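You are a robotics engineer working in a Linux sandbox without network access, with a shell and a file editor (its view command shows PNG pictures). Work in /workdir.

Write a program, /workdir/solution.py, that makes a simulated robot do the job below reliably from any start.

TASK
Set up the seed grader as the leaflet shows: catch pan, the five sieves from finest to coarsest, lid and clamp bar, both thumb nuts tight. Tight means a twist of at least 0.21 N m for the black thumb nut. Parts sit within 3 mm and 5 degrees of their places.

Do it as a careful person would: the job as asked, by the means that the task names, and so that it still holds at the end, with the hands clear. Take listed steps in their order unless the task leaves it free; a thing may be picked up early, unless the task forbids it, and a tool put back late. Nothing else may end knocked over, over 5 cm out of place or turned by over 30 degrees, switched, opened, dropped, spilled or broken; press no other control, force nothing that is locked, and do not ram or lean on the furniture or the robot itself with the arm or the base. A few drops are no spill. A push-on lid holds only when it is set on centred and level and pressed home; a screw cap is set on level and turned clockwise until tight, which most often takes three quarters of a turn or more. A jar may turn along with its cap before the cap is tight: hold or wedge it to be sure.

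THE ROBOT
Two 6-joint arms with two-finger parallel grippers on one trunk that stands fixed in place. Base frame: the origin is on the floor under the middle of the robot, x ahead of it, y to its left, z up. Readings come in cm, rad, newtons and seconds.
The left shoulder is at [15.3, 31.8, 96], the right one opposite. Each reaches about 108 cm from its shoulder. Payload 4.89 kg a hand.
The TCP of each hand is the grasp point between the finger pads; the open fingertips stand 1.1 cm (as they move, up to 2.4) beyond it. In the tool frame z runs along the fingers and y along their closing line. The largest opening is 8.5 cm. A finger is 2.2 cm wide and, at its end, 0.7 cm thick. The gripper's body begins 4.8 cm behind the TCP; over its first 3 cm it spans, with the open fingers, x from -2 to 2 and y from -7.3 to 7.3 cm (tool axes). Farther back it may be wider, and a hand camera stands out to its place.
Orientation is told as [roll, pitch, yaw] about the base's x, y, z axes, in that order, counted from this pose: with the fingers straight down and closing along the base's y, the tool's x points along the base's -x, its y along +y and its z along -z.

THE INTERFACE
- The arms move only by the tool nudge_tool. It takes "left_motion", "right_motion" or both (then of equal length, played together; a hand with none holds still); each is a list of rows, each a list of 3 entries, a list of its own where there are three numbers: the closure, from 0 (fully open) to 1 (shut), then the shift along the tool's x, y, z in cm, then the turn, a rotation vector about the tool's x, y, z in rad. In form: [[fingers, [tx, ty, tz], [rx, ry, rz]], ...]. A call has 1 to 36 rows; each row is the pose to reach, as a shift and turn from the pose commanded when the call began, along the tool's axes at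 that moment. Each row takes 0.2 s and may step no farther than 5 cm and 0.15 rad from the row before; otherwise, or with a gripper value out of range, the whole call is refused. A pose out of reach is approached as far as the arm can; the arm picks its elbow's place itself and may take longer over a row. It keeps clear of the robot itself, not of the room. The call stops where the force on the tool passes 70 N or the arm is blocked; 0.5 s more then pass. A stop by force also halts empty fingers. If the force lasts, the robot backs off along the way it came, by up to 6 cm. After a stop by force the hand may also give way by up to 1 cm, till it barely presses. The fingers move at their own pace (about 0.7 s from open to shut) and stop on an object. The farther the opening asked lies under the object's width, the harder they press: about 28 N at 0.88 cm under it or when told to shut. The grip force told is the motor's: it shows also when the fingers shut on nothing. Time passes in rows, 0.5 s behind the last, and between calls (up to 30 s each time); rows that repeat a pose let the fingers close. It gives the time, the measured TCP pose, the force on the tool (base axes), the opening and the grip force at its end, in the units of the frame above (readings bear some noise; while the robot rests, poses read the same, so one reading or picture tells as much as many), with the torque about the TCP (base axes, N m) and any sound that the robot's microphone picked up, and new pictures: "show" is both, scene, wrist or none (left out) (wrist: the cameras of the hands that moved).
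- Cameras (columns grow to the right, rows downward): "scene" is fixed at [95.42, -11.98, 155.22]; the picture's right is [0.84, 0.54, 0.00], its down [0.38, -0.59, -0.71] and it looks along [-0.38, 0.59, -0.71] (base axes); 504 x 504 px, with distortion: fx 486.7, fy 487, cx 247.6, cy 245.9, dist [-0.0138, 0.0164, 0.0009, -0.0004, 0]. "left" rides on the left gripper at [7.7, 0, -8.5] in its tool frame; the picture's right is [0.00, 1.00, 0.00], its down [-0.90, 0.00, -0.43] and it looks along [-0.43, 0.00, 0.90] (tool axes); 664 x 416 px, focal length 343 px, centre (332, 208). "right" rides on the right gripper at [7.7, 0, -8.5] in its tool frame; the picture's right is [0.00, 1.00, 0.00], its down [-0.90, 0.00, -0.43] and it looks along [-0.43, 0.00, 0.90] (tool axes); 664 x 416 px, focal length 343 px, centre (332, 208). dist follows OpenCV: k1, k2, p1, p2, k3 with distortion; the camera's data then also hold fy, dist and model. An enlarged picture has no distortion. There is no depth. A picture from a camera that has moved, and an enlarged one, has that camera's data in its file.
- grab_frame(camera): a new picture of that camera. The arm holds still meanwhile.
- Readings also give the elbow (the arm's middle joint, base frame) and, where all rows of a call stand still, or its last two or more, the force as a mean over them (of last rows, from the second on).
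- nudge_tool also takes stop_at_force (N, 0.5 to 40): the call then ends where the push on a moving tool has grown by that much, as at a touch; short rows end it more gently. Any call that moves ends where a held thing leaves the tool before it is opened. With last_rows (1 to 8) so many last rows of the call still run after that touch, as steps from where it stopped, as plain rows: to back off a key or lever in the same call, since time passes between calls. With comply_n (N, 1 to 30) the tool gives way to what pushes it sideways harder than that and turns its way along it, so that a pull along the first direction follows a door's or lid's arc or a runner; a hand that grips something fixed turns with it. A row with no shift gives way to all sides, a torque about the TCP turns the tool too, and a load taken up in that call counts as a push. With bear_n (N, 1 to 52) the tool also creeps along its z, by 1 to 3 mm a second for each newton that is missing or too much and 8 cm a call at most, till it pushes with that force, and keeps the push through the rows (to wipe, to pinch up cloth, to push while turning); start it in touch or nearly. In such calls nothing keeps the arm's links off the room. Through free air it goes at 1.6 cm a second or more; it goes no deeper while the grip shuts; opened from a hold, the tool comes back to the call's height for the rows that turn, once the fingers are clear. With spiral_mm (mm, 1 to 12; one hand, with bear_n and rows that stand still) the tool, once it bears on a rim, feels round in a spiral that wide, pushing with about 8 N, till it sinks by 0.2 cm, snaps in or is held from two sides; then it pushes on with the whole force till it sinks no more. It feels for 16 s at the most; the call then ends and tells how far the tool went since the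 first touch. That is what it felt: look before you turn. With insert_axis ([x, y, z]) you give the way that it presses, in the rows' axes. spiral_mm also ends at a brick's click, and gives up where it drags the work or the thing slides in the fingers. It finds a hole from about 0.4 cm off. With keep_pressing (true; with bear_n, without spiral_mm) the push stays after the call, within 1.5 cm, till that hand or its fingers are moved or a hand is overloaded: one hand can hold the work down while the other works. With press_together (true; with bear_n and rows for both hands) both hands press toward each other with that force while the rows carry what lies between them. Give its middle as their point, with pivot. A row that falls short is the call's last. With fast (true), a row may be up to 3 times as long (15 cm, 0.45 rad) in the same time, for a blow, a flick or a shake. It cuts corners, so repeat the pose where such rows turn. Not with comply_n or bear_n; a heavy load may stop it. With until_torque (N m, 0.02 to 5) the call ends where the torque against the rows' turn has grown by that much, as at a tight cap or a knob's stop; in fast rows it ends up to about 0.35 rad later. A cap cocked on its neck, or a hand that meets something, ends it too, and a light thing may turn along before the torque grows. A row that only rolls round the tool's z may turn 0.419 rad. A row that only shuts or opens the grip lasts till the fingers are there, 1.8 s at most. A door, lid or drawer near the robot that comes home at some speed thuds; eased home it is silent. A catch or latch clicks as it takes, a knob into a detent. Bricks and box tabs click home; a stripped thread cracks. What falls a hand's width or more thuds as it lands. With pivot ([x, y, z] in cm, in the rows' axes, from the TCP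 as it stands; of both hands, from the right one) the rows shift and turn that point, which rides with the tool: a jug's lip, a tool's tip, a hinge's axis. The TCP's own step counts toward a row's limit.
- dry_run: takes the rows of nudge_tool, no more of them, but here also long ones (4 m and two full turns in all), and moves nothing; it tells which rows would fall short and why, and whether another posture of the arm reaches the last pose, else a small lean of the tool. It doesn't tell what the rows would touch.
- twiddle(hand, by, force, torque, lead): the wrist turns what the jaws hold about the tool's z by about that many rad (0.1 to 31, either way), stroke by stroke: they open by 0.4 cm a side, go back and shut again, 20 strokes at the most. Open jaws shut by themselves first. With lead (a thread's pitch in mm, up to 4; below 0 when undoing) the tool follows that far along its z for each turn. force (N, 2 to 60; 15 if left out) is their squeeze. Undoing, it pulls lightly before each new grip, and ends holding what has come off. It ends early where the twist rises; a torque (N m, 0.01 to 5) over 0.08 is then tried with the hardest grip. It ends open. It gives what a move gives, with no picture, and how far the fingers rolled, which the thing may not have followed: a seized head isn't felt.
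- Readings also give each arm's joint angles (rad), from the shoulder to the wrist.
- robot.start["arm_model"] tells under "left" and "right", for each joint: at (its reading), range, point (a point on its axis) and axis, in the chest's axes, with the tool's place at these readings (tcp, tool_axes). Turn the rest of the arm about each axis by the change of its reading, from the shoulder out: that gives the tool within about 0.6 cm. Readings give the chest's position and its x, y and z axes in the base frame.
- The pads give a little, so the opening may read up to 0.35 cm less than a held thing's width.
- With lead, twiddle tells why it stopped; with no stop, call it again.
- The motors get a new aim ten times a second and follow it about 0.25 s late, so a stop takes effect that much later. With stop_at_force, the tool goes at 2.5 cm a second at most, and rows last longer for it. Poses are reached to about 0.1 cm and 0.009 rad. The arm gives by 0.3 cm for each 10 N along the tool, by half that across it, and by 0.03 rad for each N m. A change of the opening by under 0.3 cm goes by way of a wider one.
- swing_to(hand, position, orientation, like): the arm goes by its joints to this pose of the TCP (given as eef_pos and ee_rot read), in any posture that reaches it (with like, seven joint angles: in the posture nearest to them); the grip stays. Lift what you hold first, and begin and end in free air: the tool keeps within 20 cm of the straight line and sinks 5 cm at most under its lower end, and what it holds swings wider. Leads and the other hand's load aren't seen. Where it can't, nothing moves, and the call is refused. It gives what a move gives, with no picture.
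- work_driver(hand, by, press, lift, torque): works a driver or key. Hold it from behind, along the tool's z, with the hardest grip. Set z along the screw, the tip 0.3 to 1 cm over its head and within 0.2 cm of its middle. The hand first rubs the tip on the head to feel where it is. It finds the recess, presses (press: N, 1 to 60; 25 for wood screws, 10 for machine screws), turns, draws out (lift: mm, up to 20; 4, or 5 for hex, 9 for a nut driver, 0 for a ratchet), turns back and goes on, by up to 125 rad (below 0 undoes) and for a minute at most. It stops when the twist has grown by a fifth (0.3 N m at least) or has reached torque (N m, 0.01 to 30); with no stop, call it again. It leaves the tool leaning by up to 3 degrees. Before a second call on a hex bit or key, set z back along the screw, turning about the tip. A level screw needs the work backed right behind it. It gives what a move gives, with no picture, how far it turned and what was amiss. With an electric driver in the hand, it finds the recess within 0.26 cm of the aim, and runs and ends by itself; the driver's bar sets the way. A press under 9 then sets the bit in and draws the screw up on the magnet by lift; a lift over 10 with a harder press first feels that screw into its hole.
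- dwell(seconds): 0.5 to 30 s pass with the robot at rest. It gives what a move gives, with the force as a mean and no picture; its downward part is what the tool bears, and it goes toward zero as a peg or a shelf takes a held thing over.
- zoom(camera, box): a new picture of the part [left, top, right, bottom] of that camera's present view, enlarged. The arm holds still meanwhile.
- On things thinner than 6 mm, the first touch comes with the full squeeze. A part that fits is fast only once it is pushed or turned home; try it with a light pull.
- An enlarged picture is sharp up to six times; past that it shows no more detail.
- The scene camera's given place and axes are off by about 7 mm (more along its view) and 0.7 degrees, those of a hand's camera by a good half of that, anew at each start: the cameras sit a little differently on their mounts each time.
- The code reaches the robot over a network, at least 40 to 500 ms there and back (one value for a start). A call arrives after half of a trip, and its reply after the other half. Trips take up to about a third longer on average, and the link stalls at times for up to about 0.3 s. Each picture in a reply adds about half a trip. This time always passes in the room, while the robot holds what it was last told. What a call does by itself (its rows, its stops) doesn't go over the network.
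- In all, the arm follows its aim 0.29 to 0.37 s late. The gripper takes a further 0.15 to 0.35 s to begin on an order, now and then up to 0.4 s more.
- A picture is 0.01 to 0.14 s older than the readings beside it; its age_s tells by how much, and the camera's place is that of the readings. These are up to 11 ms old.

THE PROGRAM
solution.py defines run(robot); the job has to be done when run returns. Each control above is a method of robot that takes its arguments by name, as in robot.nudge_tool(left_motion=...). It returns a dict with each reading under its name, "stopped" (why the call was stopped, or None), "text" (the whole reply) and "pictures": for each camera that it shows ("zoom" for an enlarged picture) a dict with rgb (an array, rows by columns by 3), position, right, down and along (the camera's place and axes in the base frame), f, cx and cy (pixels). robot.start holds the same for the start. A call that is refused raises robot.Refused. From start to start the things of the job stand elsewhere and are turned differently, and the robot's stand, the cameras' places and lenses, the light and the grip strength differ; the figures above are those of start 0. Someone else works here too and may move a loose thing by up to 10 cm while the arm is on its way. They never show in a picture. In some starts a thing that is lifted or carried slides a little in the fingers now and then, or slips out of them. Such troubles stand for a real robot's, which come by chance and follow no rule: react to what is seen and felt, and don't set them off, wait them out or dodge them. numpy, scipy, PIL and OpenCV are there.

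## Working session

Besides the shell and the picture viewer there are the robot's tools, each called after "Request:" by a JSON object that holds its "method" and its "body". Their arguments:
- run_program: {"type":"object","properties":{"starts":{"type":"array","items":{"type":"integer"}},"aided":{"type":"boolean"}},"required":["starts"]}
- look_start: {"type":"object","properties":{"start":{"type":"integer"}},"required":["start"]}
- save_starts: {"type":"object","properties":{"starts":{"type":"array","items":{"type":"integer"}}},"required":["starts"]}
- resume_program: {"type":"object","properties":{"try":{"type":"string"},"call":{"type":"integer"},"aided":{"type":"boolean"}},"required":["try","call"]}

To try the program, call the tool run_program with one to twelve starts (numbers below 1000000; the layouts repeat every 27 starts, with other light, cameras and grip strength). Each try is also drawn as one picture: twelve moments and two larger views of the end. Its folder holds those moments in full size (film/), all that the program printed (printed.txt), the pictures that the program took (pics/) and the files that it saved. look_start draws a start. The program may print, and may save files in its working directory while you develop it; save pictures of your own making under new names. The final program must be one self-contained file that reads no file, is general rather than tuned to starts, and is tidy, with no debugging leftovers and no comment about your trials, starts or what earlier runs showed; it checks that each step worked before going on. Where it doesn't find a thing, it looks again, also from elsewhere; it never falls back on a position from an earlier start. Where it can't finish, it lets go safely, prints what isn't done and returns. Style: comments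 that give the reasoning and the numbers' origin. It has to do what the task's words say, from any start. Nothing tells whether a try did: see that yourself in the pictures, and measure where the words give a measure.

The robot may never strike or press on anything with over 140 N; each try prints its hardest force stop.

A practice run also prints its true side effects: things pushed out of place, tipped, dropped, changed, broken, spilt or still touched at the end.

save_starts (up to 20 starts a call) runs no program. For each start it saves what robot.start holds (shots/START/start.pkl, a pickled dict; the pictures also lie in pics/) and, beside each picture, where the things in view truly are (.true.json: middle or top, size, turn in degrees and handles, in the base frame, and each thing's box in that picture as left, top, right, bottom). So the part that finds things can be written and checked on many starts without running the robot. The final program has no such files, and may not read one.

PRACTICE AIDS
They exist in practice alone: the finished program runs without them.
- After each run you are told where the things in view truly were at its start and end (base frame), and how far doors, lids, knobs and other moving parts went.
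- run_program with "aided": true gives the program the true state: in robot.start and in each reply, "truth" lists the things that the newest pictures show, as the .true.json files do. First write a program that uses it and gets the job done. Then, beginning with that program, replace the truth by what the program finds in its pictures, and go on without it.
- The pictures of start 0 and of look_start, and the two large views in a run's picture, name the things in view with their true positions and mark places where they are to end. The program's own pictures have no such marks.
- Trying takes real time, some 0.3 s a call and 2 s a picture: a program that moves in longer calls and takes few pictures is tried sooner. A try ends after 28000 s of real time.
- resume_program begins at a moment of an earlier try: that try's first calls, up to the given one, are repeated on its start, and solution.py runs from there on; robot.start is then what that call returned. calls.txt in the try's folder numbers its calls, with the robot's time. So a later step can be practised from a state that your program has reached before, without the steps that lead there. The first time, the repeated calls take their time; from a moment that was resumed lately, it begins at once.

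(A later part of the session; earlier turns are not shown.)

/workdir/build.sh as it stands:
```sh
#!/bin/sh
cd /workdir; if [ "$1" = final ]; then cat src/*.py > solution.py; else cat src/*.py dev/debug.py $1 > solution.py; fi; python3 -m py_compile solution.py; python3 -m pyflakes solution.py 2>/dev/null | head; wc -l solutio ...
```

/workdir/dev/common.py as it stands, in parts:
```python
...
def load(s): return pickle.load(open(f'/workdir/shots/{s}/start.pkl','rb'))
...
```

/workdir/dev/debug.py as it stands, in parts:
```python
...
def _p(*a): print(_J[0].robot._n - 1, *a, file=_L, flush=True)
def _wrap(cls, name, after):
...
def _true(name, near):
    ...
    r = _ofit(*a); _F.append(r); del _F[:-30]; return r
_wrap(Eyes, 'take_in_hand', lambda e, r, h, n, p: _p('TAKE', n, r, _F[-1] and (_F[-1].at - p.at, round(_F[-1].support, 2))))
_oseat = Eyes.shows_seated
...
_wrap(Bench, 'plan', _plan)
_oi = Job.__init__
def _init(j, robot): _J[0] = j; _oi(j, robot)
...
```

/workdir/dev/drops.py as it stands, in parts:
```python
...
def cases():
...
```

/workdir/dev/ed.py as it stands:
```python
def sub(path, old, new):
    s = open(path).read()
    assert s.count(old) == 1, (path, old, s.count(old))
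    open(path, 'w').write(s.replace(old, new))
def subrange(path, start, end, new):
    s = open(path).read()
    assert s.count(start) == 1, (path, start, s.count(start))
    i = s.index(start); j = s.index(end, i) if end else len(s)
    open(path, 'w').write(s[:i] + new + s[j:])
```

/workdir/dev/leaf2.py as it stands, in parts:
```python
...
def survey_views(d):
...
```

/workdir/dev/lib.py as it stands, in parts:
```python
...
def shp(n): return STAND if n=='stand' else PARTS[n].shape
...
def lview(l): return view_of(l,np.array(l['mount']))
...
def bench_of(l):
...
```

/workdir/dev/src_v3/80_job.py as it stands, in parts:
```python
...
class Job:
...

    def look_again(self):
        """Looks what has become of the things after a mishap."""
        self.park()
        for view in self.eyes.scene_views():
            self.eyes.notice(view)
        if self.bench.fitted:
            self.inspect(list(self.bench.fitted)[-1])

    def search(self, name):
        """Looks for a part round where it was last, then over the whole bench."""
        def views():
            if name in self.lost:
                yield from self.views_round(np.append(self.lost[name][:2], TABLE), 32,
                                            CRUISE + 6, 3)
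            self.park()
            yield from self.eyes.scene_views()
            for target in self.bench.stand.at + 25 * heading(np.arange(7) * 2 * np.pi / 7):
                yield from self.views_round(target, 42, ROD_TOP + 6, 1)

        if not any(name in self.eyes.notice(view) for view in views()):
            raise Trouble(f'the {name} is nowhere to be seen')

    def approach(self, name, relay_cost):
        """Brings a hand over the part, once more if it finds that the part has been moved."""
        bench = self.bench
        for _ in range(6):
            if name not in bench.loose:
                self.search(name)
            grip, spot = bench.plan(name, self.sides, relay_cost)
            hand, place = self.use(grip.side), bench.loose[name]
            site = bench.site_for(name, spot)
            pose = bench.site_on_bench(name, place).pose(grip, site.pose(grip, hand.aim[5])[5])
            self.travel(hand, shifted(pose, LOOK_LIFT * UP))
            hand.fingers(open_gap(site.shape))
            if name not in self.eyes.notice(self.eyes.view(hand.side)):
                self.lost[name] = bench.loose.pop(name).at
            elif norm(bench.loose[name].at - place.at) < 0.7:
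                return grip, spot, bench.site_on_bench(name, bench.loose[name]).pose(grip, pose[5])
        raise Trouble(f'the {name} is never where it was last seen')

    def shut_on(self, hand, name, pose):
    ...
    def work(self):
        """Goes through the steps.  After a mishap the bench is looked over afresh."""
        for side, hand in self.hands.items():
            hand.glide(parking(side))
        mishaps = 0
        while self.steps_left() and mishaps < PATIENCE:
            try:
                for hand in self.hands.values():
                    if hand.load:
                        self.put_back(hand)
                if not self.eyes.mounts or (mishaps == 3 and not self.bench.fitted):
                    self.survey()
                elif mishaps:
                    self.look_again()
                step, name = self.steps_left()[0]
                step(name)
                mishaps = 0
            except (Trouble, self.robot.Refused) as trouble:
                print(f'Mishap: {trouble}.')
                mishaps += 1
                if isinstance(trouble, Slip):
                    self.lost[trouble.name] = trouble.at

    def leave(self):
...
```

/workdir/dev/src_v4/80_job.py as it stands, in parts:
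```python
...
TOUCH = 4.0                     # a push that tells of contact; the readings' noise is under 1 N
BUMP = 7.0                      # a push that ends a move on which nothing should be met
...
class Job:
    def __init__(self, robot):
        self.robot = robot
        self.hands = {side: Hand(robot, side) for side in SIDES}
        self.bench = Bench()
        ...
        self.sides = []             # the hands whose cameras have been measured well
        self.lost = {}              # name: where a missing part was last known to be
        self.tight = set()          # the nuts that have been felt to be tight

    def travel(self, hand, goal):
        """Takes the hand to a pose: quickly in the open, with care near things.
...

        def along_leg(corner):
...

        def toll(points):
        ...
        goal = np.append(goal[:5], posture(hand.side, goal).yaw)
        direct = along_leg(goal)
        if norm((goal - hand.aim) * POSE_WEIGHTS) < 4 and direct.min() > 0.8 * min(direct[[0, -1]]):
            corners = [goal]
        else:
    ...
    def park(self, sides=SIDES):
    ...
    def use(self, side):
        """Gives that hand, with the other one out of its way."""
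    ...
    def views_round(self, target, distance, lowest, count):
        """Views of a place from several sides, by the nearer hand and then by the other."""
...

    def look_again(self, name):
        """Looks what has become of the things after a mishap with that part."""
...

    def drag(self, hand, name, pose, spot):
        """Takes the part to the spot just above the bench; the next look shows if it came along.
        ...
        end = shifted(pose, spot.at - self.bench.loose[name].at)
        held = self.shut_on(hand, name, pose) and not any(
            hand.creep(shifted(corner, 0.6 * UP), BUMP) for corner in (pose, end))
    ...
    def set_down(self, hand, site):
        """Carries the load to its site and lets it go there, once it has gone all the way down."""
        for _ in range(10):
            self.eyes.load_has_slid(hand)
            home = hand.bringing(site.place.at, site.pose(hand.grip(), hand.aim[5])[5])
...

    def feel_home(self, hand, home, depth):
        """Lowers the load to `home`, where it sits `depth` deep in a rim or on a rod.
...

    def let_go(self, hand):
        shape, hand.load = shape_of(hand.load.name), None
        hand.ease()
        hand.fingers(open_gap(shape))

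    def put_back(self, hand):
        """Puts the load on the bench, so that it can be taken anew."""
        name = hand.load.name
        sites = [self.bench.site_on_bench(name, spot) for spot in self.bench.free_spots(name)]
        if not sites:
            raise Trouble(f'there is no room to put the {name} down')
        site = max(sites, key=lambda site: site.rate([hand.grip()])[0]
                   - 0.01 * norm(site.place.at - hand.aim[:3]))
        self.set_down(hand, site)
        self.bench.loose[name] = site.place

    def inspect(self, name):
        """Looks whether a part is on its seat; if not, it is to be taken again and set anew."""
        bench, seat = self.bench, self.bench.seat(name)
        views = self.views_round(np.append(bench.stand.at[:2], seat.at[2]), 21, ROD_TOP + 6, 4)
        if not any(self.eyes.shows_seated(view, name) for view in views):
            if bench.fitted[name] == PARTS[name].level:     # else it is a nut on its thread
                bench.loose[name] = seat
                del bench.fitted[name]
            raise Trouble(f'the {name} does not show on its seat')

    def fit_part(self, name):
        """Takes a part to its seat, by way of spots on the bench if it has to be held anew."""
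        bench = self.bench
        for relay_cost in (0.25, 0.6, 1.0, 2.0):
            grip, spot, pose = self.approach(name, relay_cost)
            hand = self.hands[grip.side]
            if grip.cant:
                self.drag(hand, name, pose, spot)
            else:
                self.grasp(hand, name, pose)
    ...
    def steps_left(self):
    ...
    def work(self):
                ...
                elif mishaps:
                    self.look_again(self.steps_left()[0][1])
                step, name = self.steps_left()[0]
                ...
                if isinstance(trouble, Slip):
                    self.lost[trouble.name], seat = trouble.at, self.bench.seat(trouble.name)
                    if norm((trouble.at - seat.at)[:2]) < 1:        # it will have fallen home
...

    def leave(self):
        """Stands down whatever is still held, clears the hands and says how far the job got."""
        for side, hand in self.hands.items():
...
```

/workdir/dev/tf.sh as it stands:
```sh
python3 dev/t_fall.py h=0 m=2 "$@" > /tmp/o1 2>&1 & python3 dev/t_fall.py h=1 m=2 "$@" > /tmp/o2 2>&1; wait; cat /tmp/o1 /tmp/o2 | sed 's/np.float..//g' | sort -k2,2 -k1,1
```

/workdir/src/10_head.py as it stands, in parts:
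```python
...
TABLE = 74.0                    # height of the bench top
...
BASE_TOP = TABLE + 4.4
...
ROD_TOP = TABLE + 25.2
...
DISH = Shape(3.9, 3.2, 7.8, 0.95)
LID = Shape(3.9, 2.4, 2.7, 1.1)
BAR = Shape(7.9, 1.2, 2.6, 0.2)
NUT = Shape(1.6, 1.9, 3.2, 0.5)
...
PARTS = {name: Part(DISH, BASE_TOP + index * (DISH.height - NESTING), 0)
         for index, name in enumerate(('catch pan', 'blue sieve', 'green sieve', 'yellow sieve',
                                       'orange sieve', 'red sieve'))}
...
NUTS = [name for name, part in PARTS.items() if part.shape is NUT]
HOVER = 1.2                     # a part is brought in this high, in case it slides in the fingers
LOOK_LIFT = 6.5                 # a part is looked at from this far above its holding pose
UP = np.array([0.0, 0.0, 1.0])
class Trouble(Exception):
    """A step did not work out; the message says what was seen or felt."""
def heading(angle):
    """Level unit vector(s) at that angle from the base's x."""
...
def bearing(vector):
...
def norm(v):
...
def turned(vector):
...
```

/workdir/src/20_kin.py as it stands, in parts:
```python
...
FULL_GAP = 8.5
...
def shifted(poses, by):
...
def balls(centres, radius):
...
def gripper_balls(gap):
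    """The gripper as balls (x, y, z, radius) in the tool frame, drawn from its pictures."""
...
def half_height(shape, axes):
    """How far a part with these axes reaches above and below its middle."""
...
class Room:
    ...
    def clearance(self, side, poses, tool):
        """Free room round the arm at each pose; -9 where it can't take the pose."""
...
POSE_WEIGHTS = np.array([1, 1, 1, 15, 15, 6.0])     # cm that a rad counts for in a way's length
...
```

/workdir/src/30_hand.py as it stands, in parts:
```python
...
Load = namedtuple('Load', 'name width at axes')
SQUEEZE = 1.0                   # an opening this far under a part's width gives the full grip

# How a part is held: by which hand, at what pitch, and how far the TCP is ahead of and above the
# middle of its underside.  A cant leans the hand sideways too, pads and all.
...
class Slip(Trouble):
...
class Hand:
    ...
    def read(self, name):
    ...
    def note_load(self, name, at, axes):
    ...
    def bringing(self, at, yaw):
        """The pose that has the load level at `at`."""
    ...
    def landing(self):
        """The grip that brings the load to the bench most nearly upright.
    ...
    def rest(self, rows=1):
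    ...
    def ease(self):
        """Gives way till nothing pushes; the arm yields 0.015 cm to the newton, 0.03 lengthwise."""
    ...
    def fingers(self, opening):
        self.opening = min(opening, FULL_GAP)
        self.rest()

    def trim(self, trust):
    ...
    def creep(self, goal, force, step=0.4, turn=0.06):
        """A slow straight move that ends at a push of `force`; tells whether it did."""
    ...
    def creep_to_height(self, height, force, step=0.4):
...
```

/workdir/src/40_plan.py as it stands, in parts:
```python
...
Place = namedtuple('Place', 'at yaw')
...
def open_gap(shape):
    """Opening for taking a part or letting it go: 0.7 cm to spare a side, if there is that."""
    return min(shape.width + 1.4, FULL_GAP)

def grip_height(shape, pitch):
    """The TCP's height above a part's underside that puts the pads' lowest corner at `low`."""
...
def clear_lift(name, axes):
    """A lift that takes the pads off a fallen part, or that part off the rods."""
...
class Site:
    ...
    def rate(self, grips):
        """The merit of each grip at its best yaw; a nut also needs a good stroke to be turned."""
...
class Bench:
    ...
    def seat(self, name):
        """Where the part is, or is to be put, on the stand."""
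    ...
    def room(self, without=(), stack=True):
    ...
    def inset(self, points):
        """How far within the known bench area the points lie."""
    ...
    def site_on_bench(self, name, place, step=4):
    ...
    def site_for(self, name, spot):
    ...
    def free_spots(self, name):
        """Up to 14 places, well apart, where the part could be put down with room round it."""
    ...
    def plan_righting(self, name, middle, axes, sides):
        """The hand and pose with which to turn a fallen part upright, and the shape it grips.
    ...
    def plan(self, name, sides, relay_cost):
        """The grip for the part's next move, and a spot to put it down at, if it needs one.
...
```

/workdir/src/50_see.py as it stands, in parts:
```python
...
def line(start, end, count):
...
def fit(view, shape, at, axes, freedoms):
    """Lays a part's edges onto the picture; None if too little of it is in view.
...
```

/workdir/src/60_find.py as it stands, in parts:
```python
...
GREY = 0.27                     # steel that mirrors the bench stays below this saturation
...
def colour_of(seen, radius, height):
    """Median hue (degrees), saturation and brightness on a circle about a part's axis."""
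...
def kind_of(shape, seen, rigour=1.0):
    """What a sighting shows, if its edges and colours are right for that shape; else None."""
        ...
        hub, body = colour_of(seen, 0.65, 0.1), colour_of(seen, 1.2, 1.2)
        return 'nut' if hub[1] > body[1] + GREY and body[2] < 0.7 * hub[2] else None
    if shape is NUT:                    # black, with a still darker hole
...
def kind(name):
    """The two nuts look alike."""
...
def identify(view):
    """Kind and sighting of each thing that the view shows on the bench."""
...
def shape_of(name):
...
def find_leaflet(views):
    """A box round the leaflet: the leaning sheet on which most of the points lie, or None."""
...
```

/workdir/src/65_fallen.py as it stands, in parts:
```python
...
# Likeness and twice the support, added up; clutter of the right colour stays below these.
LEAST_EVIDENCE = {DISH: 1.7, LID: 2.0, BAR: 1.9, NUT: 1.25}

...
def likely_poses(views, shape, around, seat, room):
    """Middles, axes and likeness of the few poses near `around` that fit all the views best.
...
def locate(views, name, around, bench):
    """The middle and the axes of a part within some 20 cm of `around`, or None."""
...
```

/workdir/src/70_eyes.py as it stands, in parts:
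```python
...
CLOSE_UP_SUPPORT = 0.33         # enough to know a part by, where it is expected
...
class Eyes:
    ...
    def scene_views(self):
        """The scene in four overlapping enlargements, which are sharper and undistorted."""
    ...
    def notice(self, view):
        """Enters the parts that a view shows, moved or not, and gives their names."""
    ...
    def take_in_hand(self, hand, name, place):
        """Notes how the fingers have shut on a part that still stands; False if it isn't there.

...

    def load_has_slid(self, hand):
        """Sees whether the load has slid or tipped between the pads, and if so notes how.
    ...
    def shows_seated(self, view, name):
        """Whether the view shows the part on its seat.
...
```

```bash
cd /workdir; cat > dev/t_up.py <<'E'
exec(open('/workdir/dev/drops.py').read().split("if __name__")[0])
h=int(sys.argv[1]); done=set(); rng=np.random.default_rng(h)
for x in cases()[h::2]:
    L=x['L']; L=[L[0],L[1],L[-1]] if len(L)>3 else L
    V=[lview(l) for l in L]; b=bench_of(L[0])
    if x['id'] in('22:fir','22:sec','15:sec','3:fir','0:fir'):
        M,A,S=likely_poses(V,NUT,np.append(x['at'][:2],TABLE),b.seat('first nut').at,b.room(NUTS)); i=np.where(norm(M-x['truth']['centre'])<0.4)[0][0]
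        for v in V:
            s=fit(v,NUT,M[i]-0.95*A[i][:,2],A[i],np.eye(2,6)/10)
            if s: print(x['id'],round(s.support,2),colour_of(s,0.65,0.1),colour_of(s,1.2,1.2))
    for n,p in b.loose.items():
        d=norm((p.at-x['at'])[:2])
        if d>(24 if n in ('catch pan',) or 'nut' in n else 17) or n==x['name'] or (x['d'],n) in done: continue
        vis=sum(bool(fit(v,shp(n),p.at,turned(p.yaw*UP),np.eye(2,6)/10)) for v in V)
        if vis<3: continue
        done.add((x['d'],n)); sh=shp(n)
        ar=p.at+(*rng.normal(size=2)*5,0); M,A,S=likely_poses(V,sh,ar,b.seat(n).at,b.room([n])); ev=[]
        for m,a,s in zip(M,A,S):
            f=list(filter(None,(fit(v,sh,m-sh.height/2*a[:,2],a,np.eye(2,6)/10) for v in V))); k=sum(kind_of(sh,q,0.5)==kind(n) for q in f)
            if k>=2: ev.append((round(s+2*np.mean([q.support for q in f]),2),round(norm((m-p.at)[:2]),1),round(np.degrees(np.arccos(min(a[2,2],1)))),round(m[2]+half_height(sh,a)-sh.height-TABLE,2)))
        print(x['id'].split(':')[0],n,sorted(ev)[::-1][:2],flush=True)
E
(python3 dev/t_up.py 0 > /tmp/o1 2>&1 & python3 dev/t_up.py 1 > /tmp/o2 2>&1; wait; cat /tmp/o1 /tmp/o2 | sed 's/np.float..//g; s/[()]//g')
```

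```text
1 clamp bar [1.99, 0.4, 8, 0.35, 1.19, 0.9, 15, 3.7]
22 blue sieve [2.37, 0.0, 1, 0.02, 2.19, 0.1, 4, 0.22]
22:sec 0.69 [57.69  0.06  0.87] [51.86  0.1   0.54]
22:sec 0.73 [56.98  0.47  1.  ] [59.73  0.08  0.42]
22:sec 0.73 [57.71  0.4   1.  ] [63.13  0.07  0.52]
3 clamp bar [2.15, 0.1, 3, 0.2, 1.07, 2.0, 2, 0.18]
3:fir 0.36 [35.57  0.65  0.34] [36.49  0.24  0.32]
3:fir 0.36 [36.84  0.67  0.36] [33.23  0.22  0.3 ]
3:fir 0.31 [36.7   0.64  0.46] [37.21  0.26  0.33]
5 red sieve [2.09, 0.0, 2, 0.14, 1.9, 0.2, 6, 0.9]
5 lid [2.23, 7.7, 172, 1.62, 2.12, 7.7, 168, 2.01]
5 first nut [1.98, 0.1, 3, -0.05, 1.93, 0.0, 2, 0.13]
8 lid [1.93, 0.2, 2, 0.14, 1.75, 14.8, 173, 7.17]
8 clamp bar [2.6, 0.0, 1, 0.06, 1.46, 0.4, 19, 4.47]
8 first nut [2.38, 0.1, 4, 0.16, 2.34, 0.1, 5, 0.11]
8 second nut [2.36, 0.0, 2, 0.04, 2.33, 0.1, 3, 0.21]
8 yellow sieve [2.37, 0.4, 1, 0.11, 2.0, 0.5, 179, 0.21]
0:fir 0.44 [38.01  0.67  0.5 ] [42.43  0.18  0.15]
0:fir 0.32 [37.09  0.64  0.47] [46.35  0.15  0.16]
0:fir 0.52 [39.18  0.68  0.54] [42.6   0.14  0.2 ]
1 clamp bar [2.4, 0.5, 4, 0.23, 1.33, 30.5, 36, 8.75]
15 lid [2.68, 0.7, 1, 0.09, 1.98, 0.8, 180, -0.52]
15:sec 0.38 [40.32  0.55  0.75] [52.1   0.12  0.41]
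15:sec 0.52 [40.54  0.55  0.74] [49.85  0.14  0.39]
15:sec 0.35 [39.88  0.49  0.68] [48.6   0.13  0.41]
22:fir 0.71 [57.97  0.32  0.95] [55.81  0.09  0.45]
22:fir 0.75 [43.45  0.61  0.88] [63.22  0.1   0.28]
22:fir 0.75 [56.71  0.38  0.97] [50.23  0.12  0.36]
3 lid [2.73, 0.0, 1, 0.01, 2.72, 0.1, 2, -0.01]
3 clamp bar [2.37, 0.0, 1, 0.01, 1.19, 1.1, 3, 0.15]
3 first nut [2.52, 0.0, 1, 0.06]
5 red sieve [2.02, 0.1, 3, 0.1]
5 lid [2.82, 0.8, 1, 0.16, 2.17, 7.7, 171, 1.46]
8 lid [2.02, 0.2, 2, 0.31, 1.72, 8.2, 166, 8.14]
8 clamp bar [2.43, 0.1, 4, 0.24, 1.4, 0.6, 24, 5.81]
8 second nut [2.42, 0.0, 3, 0.27, 2.4, 0.2, 6, 0.09]
```

```bash
cd /workdir; cat > /tmp/e.py <<'E'
exec(open('dev/ed.py').read())
sub('src/60_find.py',"hub[1] > body[1] + GREY and body[2] < 0.7 * hub[2] else None","abs(hub[0] - 45) < 20 and hub[1] > body[1] + 0.18 else None")
sub('src/65_fallen.py',"LID: 2.0, BAR: 1.9","LID: 1.8, BAR: 1.7")
J='src/80_job.py'
subrange(J,"    def look_again(self, name):","    def drag(",'''    def look_again(self):
        """Looks what has become of the things after a mishap."""
        self.park()
        for view in self.eyes.scene_views():
            self.eyes.notice(view)
        for name in list(self.lost):
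            self.recover(name)
        if self.bench.fitted:
            self.inspect(list(self.bench.fitted)[-1])

    def search(self, name):
        """Looks for a part where it was last, then all round the stand; gives middle and axes.

        A single picture is only a hint, since it can't tell whether the part is upside down.
        """
        bench = self.bench
        targets = [self.lost[name], *(bench.stand.at + 22 * heading(np.arange(8) * np.pi / 4)),
                   *(bench.stand.at + 42 * heading(np.arange(12) * np.pi / 6))]
        targets[1:] = [target for target in targets[1:] if bench.inset(target) > -15]
        hints = []
        while targets:
            hint = bench.loose.pop(name, None)
            if hint and all(norm(hint.at - old) > 4 for old in hints):
                hints.append(hint.at)
                targets.insert(0, hint.at)
            target = np.append(targets.pop(0)[:2], TABLE)
            views = list(islice(self.views_round(target + 3 * UP, 32, ROD_TOP + 5, 3), 3))
            found = views and locate(views, name, target, bench)
            if found:
                return found
            for view in views:
                self.eyes.notice(view)
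        raise Trouble(f'the {name} is nowhere to be seen')

    def recover(self, name):
        """Finds a lost part and, if it has tipped over, sets it upright on the bench."""
        bench, shape = self.bench, shape_of(name)
        for _ in range(5):
            middle, axes = self.search(name)
            # It is entered as an upright part that reaches as high.
            at = self.lost[name] = middle + (half_height(shape, axes) - shape.height) * UP
            bench.loose[name] = Place(at, bearing(axes[:, 0]))
            if axes[2, 2] > 0.9 and at[2] < TABLE + 0.55:
                at[2] = TABLE
            elif axes[2, 2] > 0.9 and norm(at - bench.seat(name).at) < 0.45:    # it fell home
                bench.fitted[name] = PARTS[name].level
                del bench.loose[name]
            else:
                self.set_upright(name, middle, axes)
                continue
            del self.lost[name]
            return
        raise Trouble(f'the {name} does not come to stand upright')

    def set_upright(self, name, middle, axes):
        """Takes a part that has tipped over and puts it down, turned up as far as can be."""
        side, pose, shape = self.bench.plan_righting(name, middle, axes, self.sides)
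        hand, above = self.use(side), shifted(pose, clear_lift(name, axes) * UP)
        self.travel(hand, above)
        pose[5] = above[5] = hand.aim[5]
        if self.shut_on(hand, shape, pose):
            # The pads have squared it up, and left it tilted about their closing line.
            lean = np.arctan2(axes[:, 2] @ heading(pose[5]), axes[2, 2])
            axes = Rotation.from_euler('yz', (lean, pose[5])).as_matrix()
            hand.note_load(name, middle - shape_of(name).height / 2 * axes[:, 2], axes)
        self.lift(hand, name, above)
        self.put_back(hand)

    def approach(self, name, relay_cost):
        """Brings a hand over the part, once more if it finds that the part has been moved."""
        bench, place = self.bench, self.bench.stand
        for _ in range(6):
            if name not in bench.loose:
                break
            grip, spot = bench.plan(name, self.sides, relay_cost)
            hand, place = self.use(grip.side), bench.loose[name]
            site = bench.site_for(name, spot)
            pose = bench.site_on_bench(name, place).pose(grip, site.pose(grip, hand.aim[5])[5])
            self.travel(hand, shifted(pose, LOOK_LIFT * UP))
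            hand.fingers(open_gap(site.shape))
            if name not in self.eyes.notice(self.eyes.view(hand.side)):
                del bench.loose[name]
            elif norm(bench.loose[name].at - place.at) < 0.7:
                pose = bench.site_on_bench(name, bench.loose[name]).pose(grip, pose[5])
                self.travel(hand, shifted(pose, LOOK_LIFT * UP))
                return grip, spot, pose
        self.lost[name] = place.at
        raise Trouble(f'the {name} is not in sight')

    def shut_on(self, hand, shape, pose):
        """Lowers the open fingers round a part and shuts them; tells whether they have it."""
        hand.fingers(open_gap(shape))
        if hand.creep(pose, TOUCH):
            return False
        hand.fingers(shape.width - SQUEEZE)
        return abs(hand.gap - shape.width) < 0.35

    def lift(self, hand, name, above):
        """Rises with the part, or with open fingers if they haven't got it."""
        if hand.load:
            self.taken_from = self.bench.loose.pop(name)
        else:
            hand.fingers(hand.gap + SPARE_GAP)
            self.lost[name] = self.bench.loose[name].at
        if hand.creep(above, BUMP):
            raise Trouble(f'the hand caught on something as it rose from the {name}\\'s place')
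        if not hand.load:
            raise Trouble(f'the fingers did not get round the {name}')

    def grasp(self, hand, name, pose):
        if self.shut_on(hand, shape_of(name), pose):
            self.eyes.take_in_hand(hand, name, self.bench.loose[name])
        self.lift(hand, name, shifted(pose, LOOK_LIFT * UP))

''')
sub(J,"held = self.shut_on(hand, name, pose) and","held = self.shut_on(hand, shape_of(name), pose) and")
sub(J,'''        direct = along_leg(goal)
        if norm((goal - hand.aim) * POSE_WEIGHTS) < 4 and direct.min() > 0.8 * min(direct[[0, -1]]):
''','''        length, direct = norm((goal - hand.aim) * POSE_WEIGHTS), along_leg(goal)
        if length < 0.3:
            corners = []
        elif length < 4 and direct.min() > 0.8 * min(direct[[0, -1]]):
''')
subrange(J,'''        for _ in range(10):
            self.eyes.load_has_slid(hand)''',"    def feel_home",'''        name, shape = hand.load.name, site.shape
        for _ in range(10):
            self.eyes.load_has_slid(hand)
            grip = hand.grip()
            # With over a third of their hold gone, the pads aren't trusted for more than a step.
            if (grip.height - grip_height(shape, grip.pitch) > 0.36 * (shape.height - shape.low)
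                    and norm((hand.aim[:3] - site.place.at)[:2]) > 7):
                break
            home = hand.bringing(site.place.at, site.pose(grip, hand.aim[5])[5])
            if (self.travel(hand, shifted(home, site.lifts[1] * UP))
                    and self.feel_home(hand, home, site.depth)):
                return self.let_go(hand)
        raise Trouble(f'the {name} has slid too far in the fingers')

''')
subrange(J,"    def let_go(","    def fit_part(",'''    def let_go(self, hand):
        width, hand.load = hand.load.width, None
        hand.ease()
        hand.fingers(width + SPARE_GAP)

    def put_back(self, hand):
        """Puts the load on the bench close by, to be looked at and taken anew."""
        name, bench, grip = hand.load.name, self.bench, hand.landing()
        sites = [bench.site_on_bench(name, spot, 12)
                 for spot in (self.taken_from, *bench.free_spots(name)) if spot.at[2] == TABLE]
        if not sites:
            raise Trouble(f'there is no room to put the {name} down')
        site = max(sites, key=lambda site: min(site.rate([grip])[0], 0.8)
                   - 0.01 * norm(site.place.at - hand.aim[:3]))
        for _ in range(10):
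            pose = site.pose(hand.landing(), hand.aim[5])
            if self.travel(hand, shifted(pose, 2 * HOVER * UP)):
                hand.creep_to_height(pose[2] - HOVER, TOUCH, 0.15)
                self.let_go(hand)
                bench.loose[name], self.lost[name] = site.place, site.place.at
                hand.creep_to_height(pose[2] + LOOK_LIFT, BUMP)
                return
        raise Trouble(f'the {name} keeps sliding in the fingers')

    def inspect(self, name):
        """Looks whether a part is on its seat; if not, it has to be sought."""
        bench, seat = self.bench, self.bench.seat(name)
        views = self.views_round(np.append(bench.stand.at[:2], seat.at[2]), 21, ROD_TOP + 6, 4)
        if not any(self.eyes.shows_seated(view, name) for view in views):
            if bench.fitted[name] == PARTS[name].level:     # else it is a nut on its thread
                bench.loose[name], self.lost[name] = seat, seat.at
                del bench.fitted[name]
            raise Trouble(f'the {name} does not show on its seat')

''')
sub(J,"self.look_again(self.steps_left()[0][1])","self.look_again()")
subrange(J,"                    self.lost[trouble.name], seat =","\n    def leave(","                    self.lost[trouble.name] = trouble.at\n")
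sub(J,"        self.lost = {}              # name: where a missing part was last known to be\n","        self.lost = {}              # name: where to look for a part that has to be found anew\n        self.taken_from = None      # the place of the part that was lifted last\n")
sub('src/40_plan.py','''    """Opening for taking a part or letting it go: 0.7 cm to spare a side, if there is that."""
    return min(shape.width + 1.4, FULL_GAP)''','''    return min(shape.width + SPARE_GAP, FULL_GAP)''')
sub('src/30_hand.py',"gives the full grip\n","gives the full grip\nSPARE_GAP = 1.4                 # and one this far over it lets the fingers pass\n")
sub('src/30_hand.py','''        self.opening = min(opening, FULL_GAP)
        self.rest()
''','''        opening, self.opening = self.opening, min(opening, FULL_GAP)
        if opening != self.opening:
            self.rest()
''')
subrange('src/70_eyes.py','''        """Notes how the fingers have shut''',"    def load_has_slid",'''        """Notes how the fingers have shut on a part that still stands, if it is between them.

        Its height is known at this moment, so one picture tells the rest to 0.05 cm.
        """
        axes, freedoms = turned(hand.aim[5] * UP), np.eye(3, 6) * [[0.6], [0.6], [0.2]]
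        seen = fit(self.view(hand.side), shape_of(name), place.at, axes, freedoms)
        if seen and seen.support > CLOSE_UP_SUPPORT:
            hand.note_load(name, np.append(seen.at[:2], place.at[2]), axes)

''')
E
python3 /tmp/e.py; ./build.sh; cat dev/mock.py | head -70
```

```text
2170 solution.py
from lib import *
import sys,io,contextlib
from common import load
class Rf(Exception): pass
class R: Refused=Rf
def play(s,poses,**k):
    J=s.J; poses=np.array(poses); why=None
    st=np.diff(np.vstack([s.aim,poses]),axis=0)
    A=tool_axes(np.vstack([s.aim,poses])); rot=norm(Rotation.from_matrix(A[:-1].transpose(0,2,1)@A[1:]).as_rotvec()).max()
    assert norm(st[:,:3]).max()<5 and rot<0.15,(norm(st[:,:3]).max(),rot)
    a=posture(s.side,poses)
    if a.spare.min()<0.15 or abs(a.roll).max()>3.02: J.out.append('REACH(%.2f,%.2f)'%(a.spare.min(),abs(a.roll).max()))
    dt=0.7+(np.maximum(0.2,norm(st[:,:3])/2.5).sum() if 'stop_at_force' in k else 0.2*len(poses)); J.t+=dt
    if s.load: J.top=max(J.top,poses[:,2].max()-s.grip().height); J.tl+=dt
    if 'until_torque' in k:
        n=J.steps_left()[0][1]
        if J.bench.fitted[n]<NUT_HOME+0.02: poses=poses[:2]; why='torque'
    s.aim=poses[-1].copy(); return why
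Hand.play=play
Hand.pose=property(lambda s:s.aim.copy() if hasattr(s,'aim') else np.concatenate([s.read('eef_pos'),s.read('ee_rot')]))
Hand.gap=property(lambda s:3.2 if s.opening==0 else s.opening+1)
Hand.ease=lambda s:None
Hand.twist=lambda s:0.4
def fh(j,h,home,depth): h.creep(home,4,0.12); return True
Job.feel_home=fh
Eyes.view=lambda *a,**k:None
Eyes.notice=lambda e,v:list(e.bench.loose)
def tih(e,h,n,p): h.note_load(n,p.at,turned(h.aim[5]*UP)); return True
Eyes.take_in_hand=tih
Eyes.load_has_slid=lambda e,h:False
Eyes.shows_seated=lambda e,v,n:True
_pd=Bench.plan_drag
def pd(b,n,g,l):
    r=_pd(b,n,g,l); print('DRAG',n,b.loose[n],r); return r
Bench.plan_drag=pd
for s in map(int,sys.argv[1:]):
    r=R(); r.start=load(s); J=Job(r); t=time.time(); J.t=J.tl=0; J.out=[]
    b=true_bench(s); b.widen_area(); J.bench=J.eyes.bench=b
    for k,h in J.hands.items(): h.J=J; h.glide(parking(k))
    J.sides=[k for k in SIDES if viewpoints(b.room(),k,b.stand.at+19*UP,21,ROD_TOP+6,3)]
    try:
        while J.steps_left():
            st,n=J.steps_left()[0]
            if st==J.fit_part and n not in b.loose: b.fitted[n]=PARTS[n].level; J.out.append('-'); continue
            J.top=0; J.tl=0; st(n)
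            if J.top: J.out.append('%s%.0f/%.0fs'%(n[:3],J.top-PARTS[n].level,J.tl))
        J.park()
    except Trouble as e: print('FAIL',n,repr(e)[:300])
    print(s,'cpu %.0f t %.0f'%(time.time()-t,J.t),*J.out,flush=True)
```

```bash
cd /workdir; cat > dev/drop_run.py <<'E'

_og = Job.grasp; _D = {}
def _grasp(j, hand, name, pose):
    _og(j, hand, name, pose); b = j.bench; sh = shape_of(name)
    if 'rng' not in _D:
        _D['rng'] = rng = np.random.default_rng(int(abs(j.robot.start['right_eef_pos'][0]) * 100) + SALT)
        _D['todo'] = [list(PARTS)[i] for i in (*rng.choice(6, 1), *rng.choice(6, 1), *rng.choice([6, 7, 8, 9], 3, replace=False))]
    rng = _D['rng']
    if name not in _D['todo']: return
    _D['todo'] = [n for n in _D['todo'] if n != name]
    mode = rng.choice(['stand', 'bench']) if sh is not NUT else 'bench'
    for _ in range(500):
        if mode == 'stand':
            d = rng.uniform(0.3, 9) if sh in (DISH, LID) else rng.uniform(6, 14)
            at = b.stand.at + d * heading(rng.uniform(0, 6.3)); at[2] = (PARTS[name].level if d < 7 else BASE_TOP) + rng.uniform(2, 6)
            goal = hand.bringing(at, hand.aim[5] + rng.normal() * 0.7)
        else:
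            spots = b.free_spots(name); spots.sort(key=lambda s: -b.inset(s.at)); at = spots[rng.integers(max(len(spots) // 3, 1))].at + rng.uniform(5, 11) * UP
            goal = hand.bringing(at, hand.aim[5] + rng.normal() * 1.2); goal[4] += rng.uniform(0.9, 1.45); goal[4] = min(goal[4], 1.4)
        if b.room().clearance(hand.side, goal, hand.balls())[0] > 0.8 and b.room().clearance(hand.side, goal, gripper_balls(open_gap(sh)))[0] > 0.5: break
    else: return
    while not j.travel(hand, goal): pass
    hand.load = None; hand.fingers(open_gap(sh)); hand.creep_to_height(hand.aim[2] + 3, 7)
    raise Slip(name, at)
Job.grasp = _grasp
SALT = 0
E
cat > /tmp/e.py <<'E'
exec(open('dev/ed.py').read())
sub('dev/debug.py',"_oi = Job.__init__",'''_olo = locate
def locate(views, name, around, bench):
    r = _olo(views, name, around, bench); t = _true(name, r[0] if r else around)
    tl = r and round(np.degrees(np.arccos(r[1][2, 2].clip(-1, 1))))
    _p('LOCATE', name, around, r and r[0], tl, 'true', t and (t['centre'], t['tilt']))
    _S.append('<%s/%s>' % (tl, t and t['tilt']) if r else '.'); return r
_wrap(Bench, 'plan_righting', lambda b, r, *a: _p('RIGHT', r[0], r[1]))
_oi = Job.__init__''')
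sub('dev/debug.py',"_p('TAKE', n, r,","_p('TAKE', n, bool(h.load),")
E
python3 /tmp/e.py; (python3 dev/mock.py 0 3 7 18 > /tmp/o1 2>&1 & python3 dev/mock.py 12 16 20 25 > /tmp/o2 2>&1; wait; cat /tmp/o1 /tmp/o2 | cut -c1-200); cat > /tmp/t.py <<'E'
exec(open('/workdir/dev/leaf2.py').read().split("if __name")[0])
for d in ('029_start12','028_start2','028_start7','029_start15','028_start20'):
    V=survey_views('/workdir/runs/'+d)[1]; print(d,find_leaflet(V)[0],[len(identify(v)) for v in V[3:7]])
E
python3 /tmp/t.py; ./build.sh dev/drop_run.py
```

```text
0 cpu 4 t 843 cat23/21s blu16/40s gre15/23s yel13/22s ora2/21s red4/15s lid3/16s cla6/22s fir4/16s sec4/17s
3 cpu 6 t 990 cat22/41s blu20/23s gre18/42s yel15/24s ora7/37s red5/19s lid5/16s cla6/18s fir4/15s sec4/16s
DRAG second nut Place(at=array([97.4, -2.9, 74. ]), yaw=np.float64(-3.001966313430247)) (Grip(side='left', pitch=np.float64(-0.5235987755982988), offset=0.0, height=np.float64(3.157557871996111), cant
7 cpu 6 t 1039 cat14/34s blu19/23s gre14/40s yel15/23s ora6/35s red6/15s lid4/16s cla6/19s fir4/14s sec4/18s
DRAG clamp bar Place(at=array([80.5, -7. , 74. ]), yaw=np.float64(-1.5707963267948966)) (Grip(side='right', pitch=np.float64(0.24434609527920614), offset=6.0, height=np.float64(3.1522020611661836), ca
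18 cpu 5 t 1030 cat23/28s blu14/24s gre11/39s yel7/21s ora6/35s red5/16s lid4/16s cla6/18s fir4/15s sec4/16s
12 cpu 4 t 852 REACH(-0.24,1.54) cat22/18s blu14/21s gre17/24s yel14/40s ora12/22s red5/21s lid7/20s cla6/18s fir4/19s sec4/15s
16 cpu 4 t 1023 cat11/40s blu3/20s gre8/36s yel8/20s ora7/16s red5/16s lid7/20s cla6/18s fir4/20s sec4/16s
20 cpu 4 t 1022 cat11/44s blu10/19s gre3/23s yel7/21s ora6/40s red5/17s lid4/16s cla6/20s fir4/20s sec4/16s
25 cpu 5 t 967 cat13/23s blu14/26s gre17/48s yel8/19s ora4/38s red7/19s lid7/17s cla6/23s fir4/15s sec4/19s
029_start12 [79.7  85.97 83.9 ] [7, 11, 5, 4]
028_start2 [96.26 70.18 83.9 ] [6, 9, 8, 8]
028_start7 [119.12  -0.56  83.9 ] [6, 11, 7, 6]
029_start15 [87.58 80.93 83.9 ] [8, 10, 8, 5]
028_start20 [117.13 -16.59  83.9 ] [3, 8, 6, 6]
2203 solution.py
```

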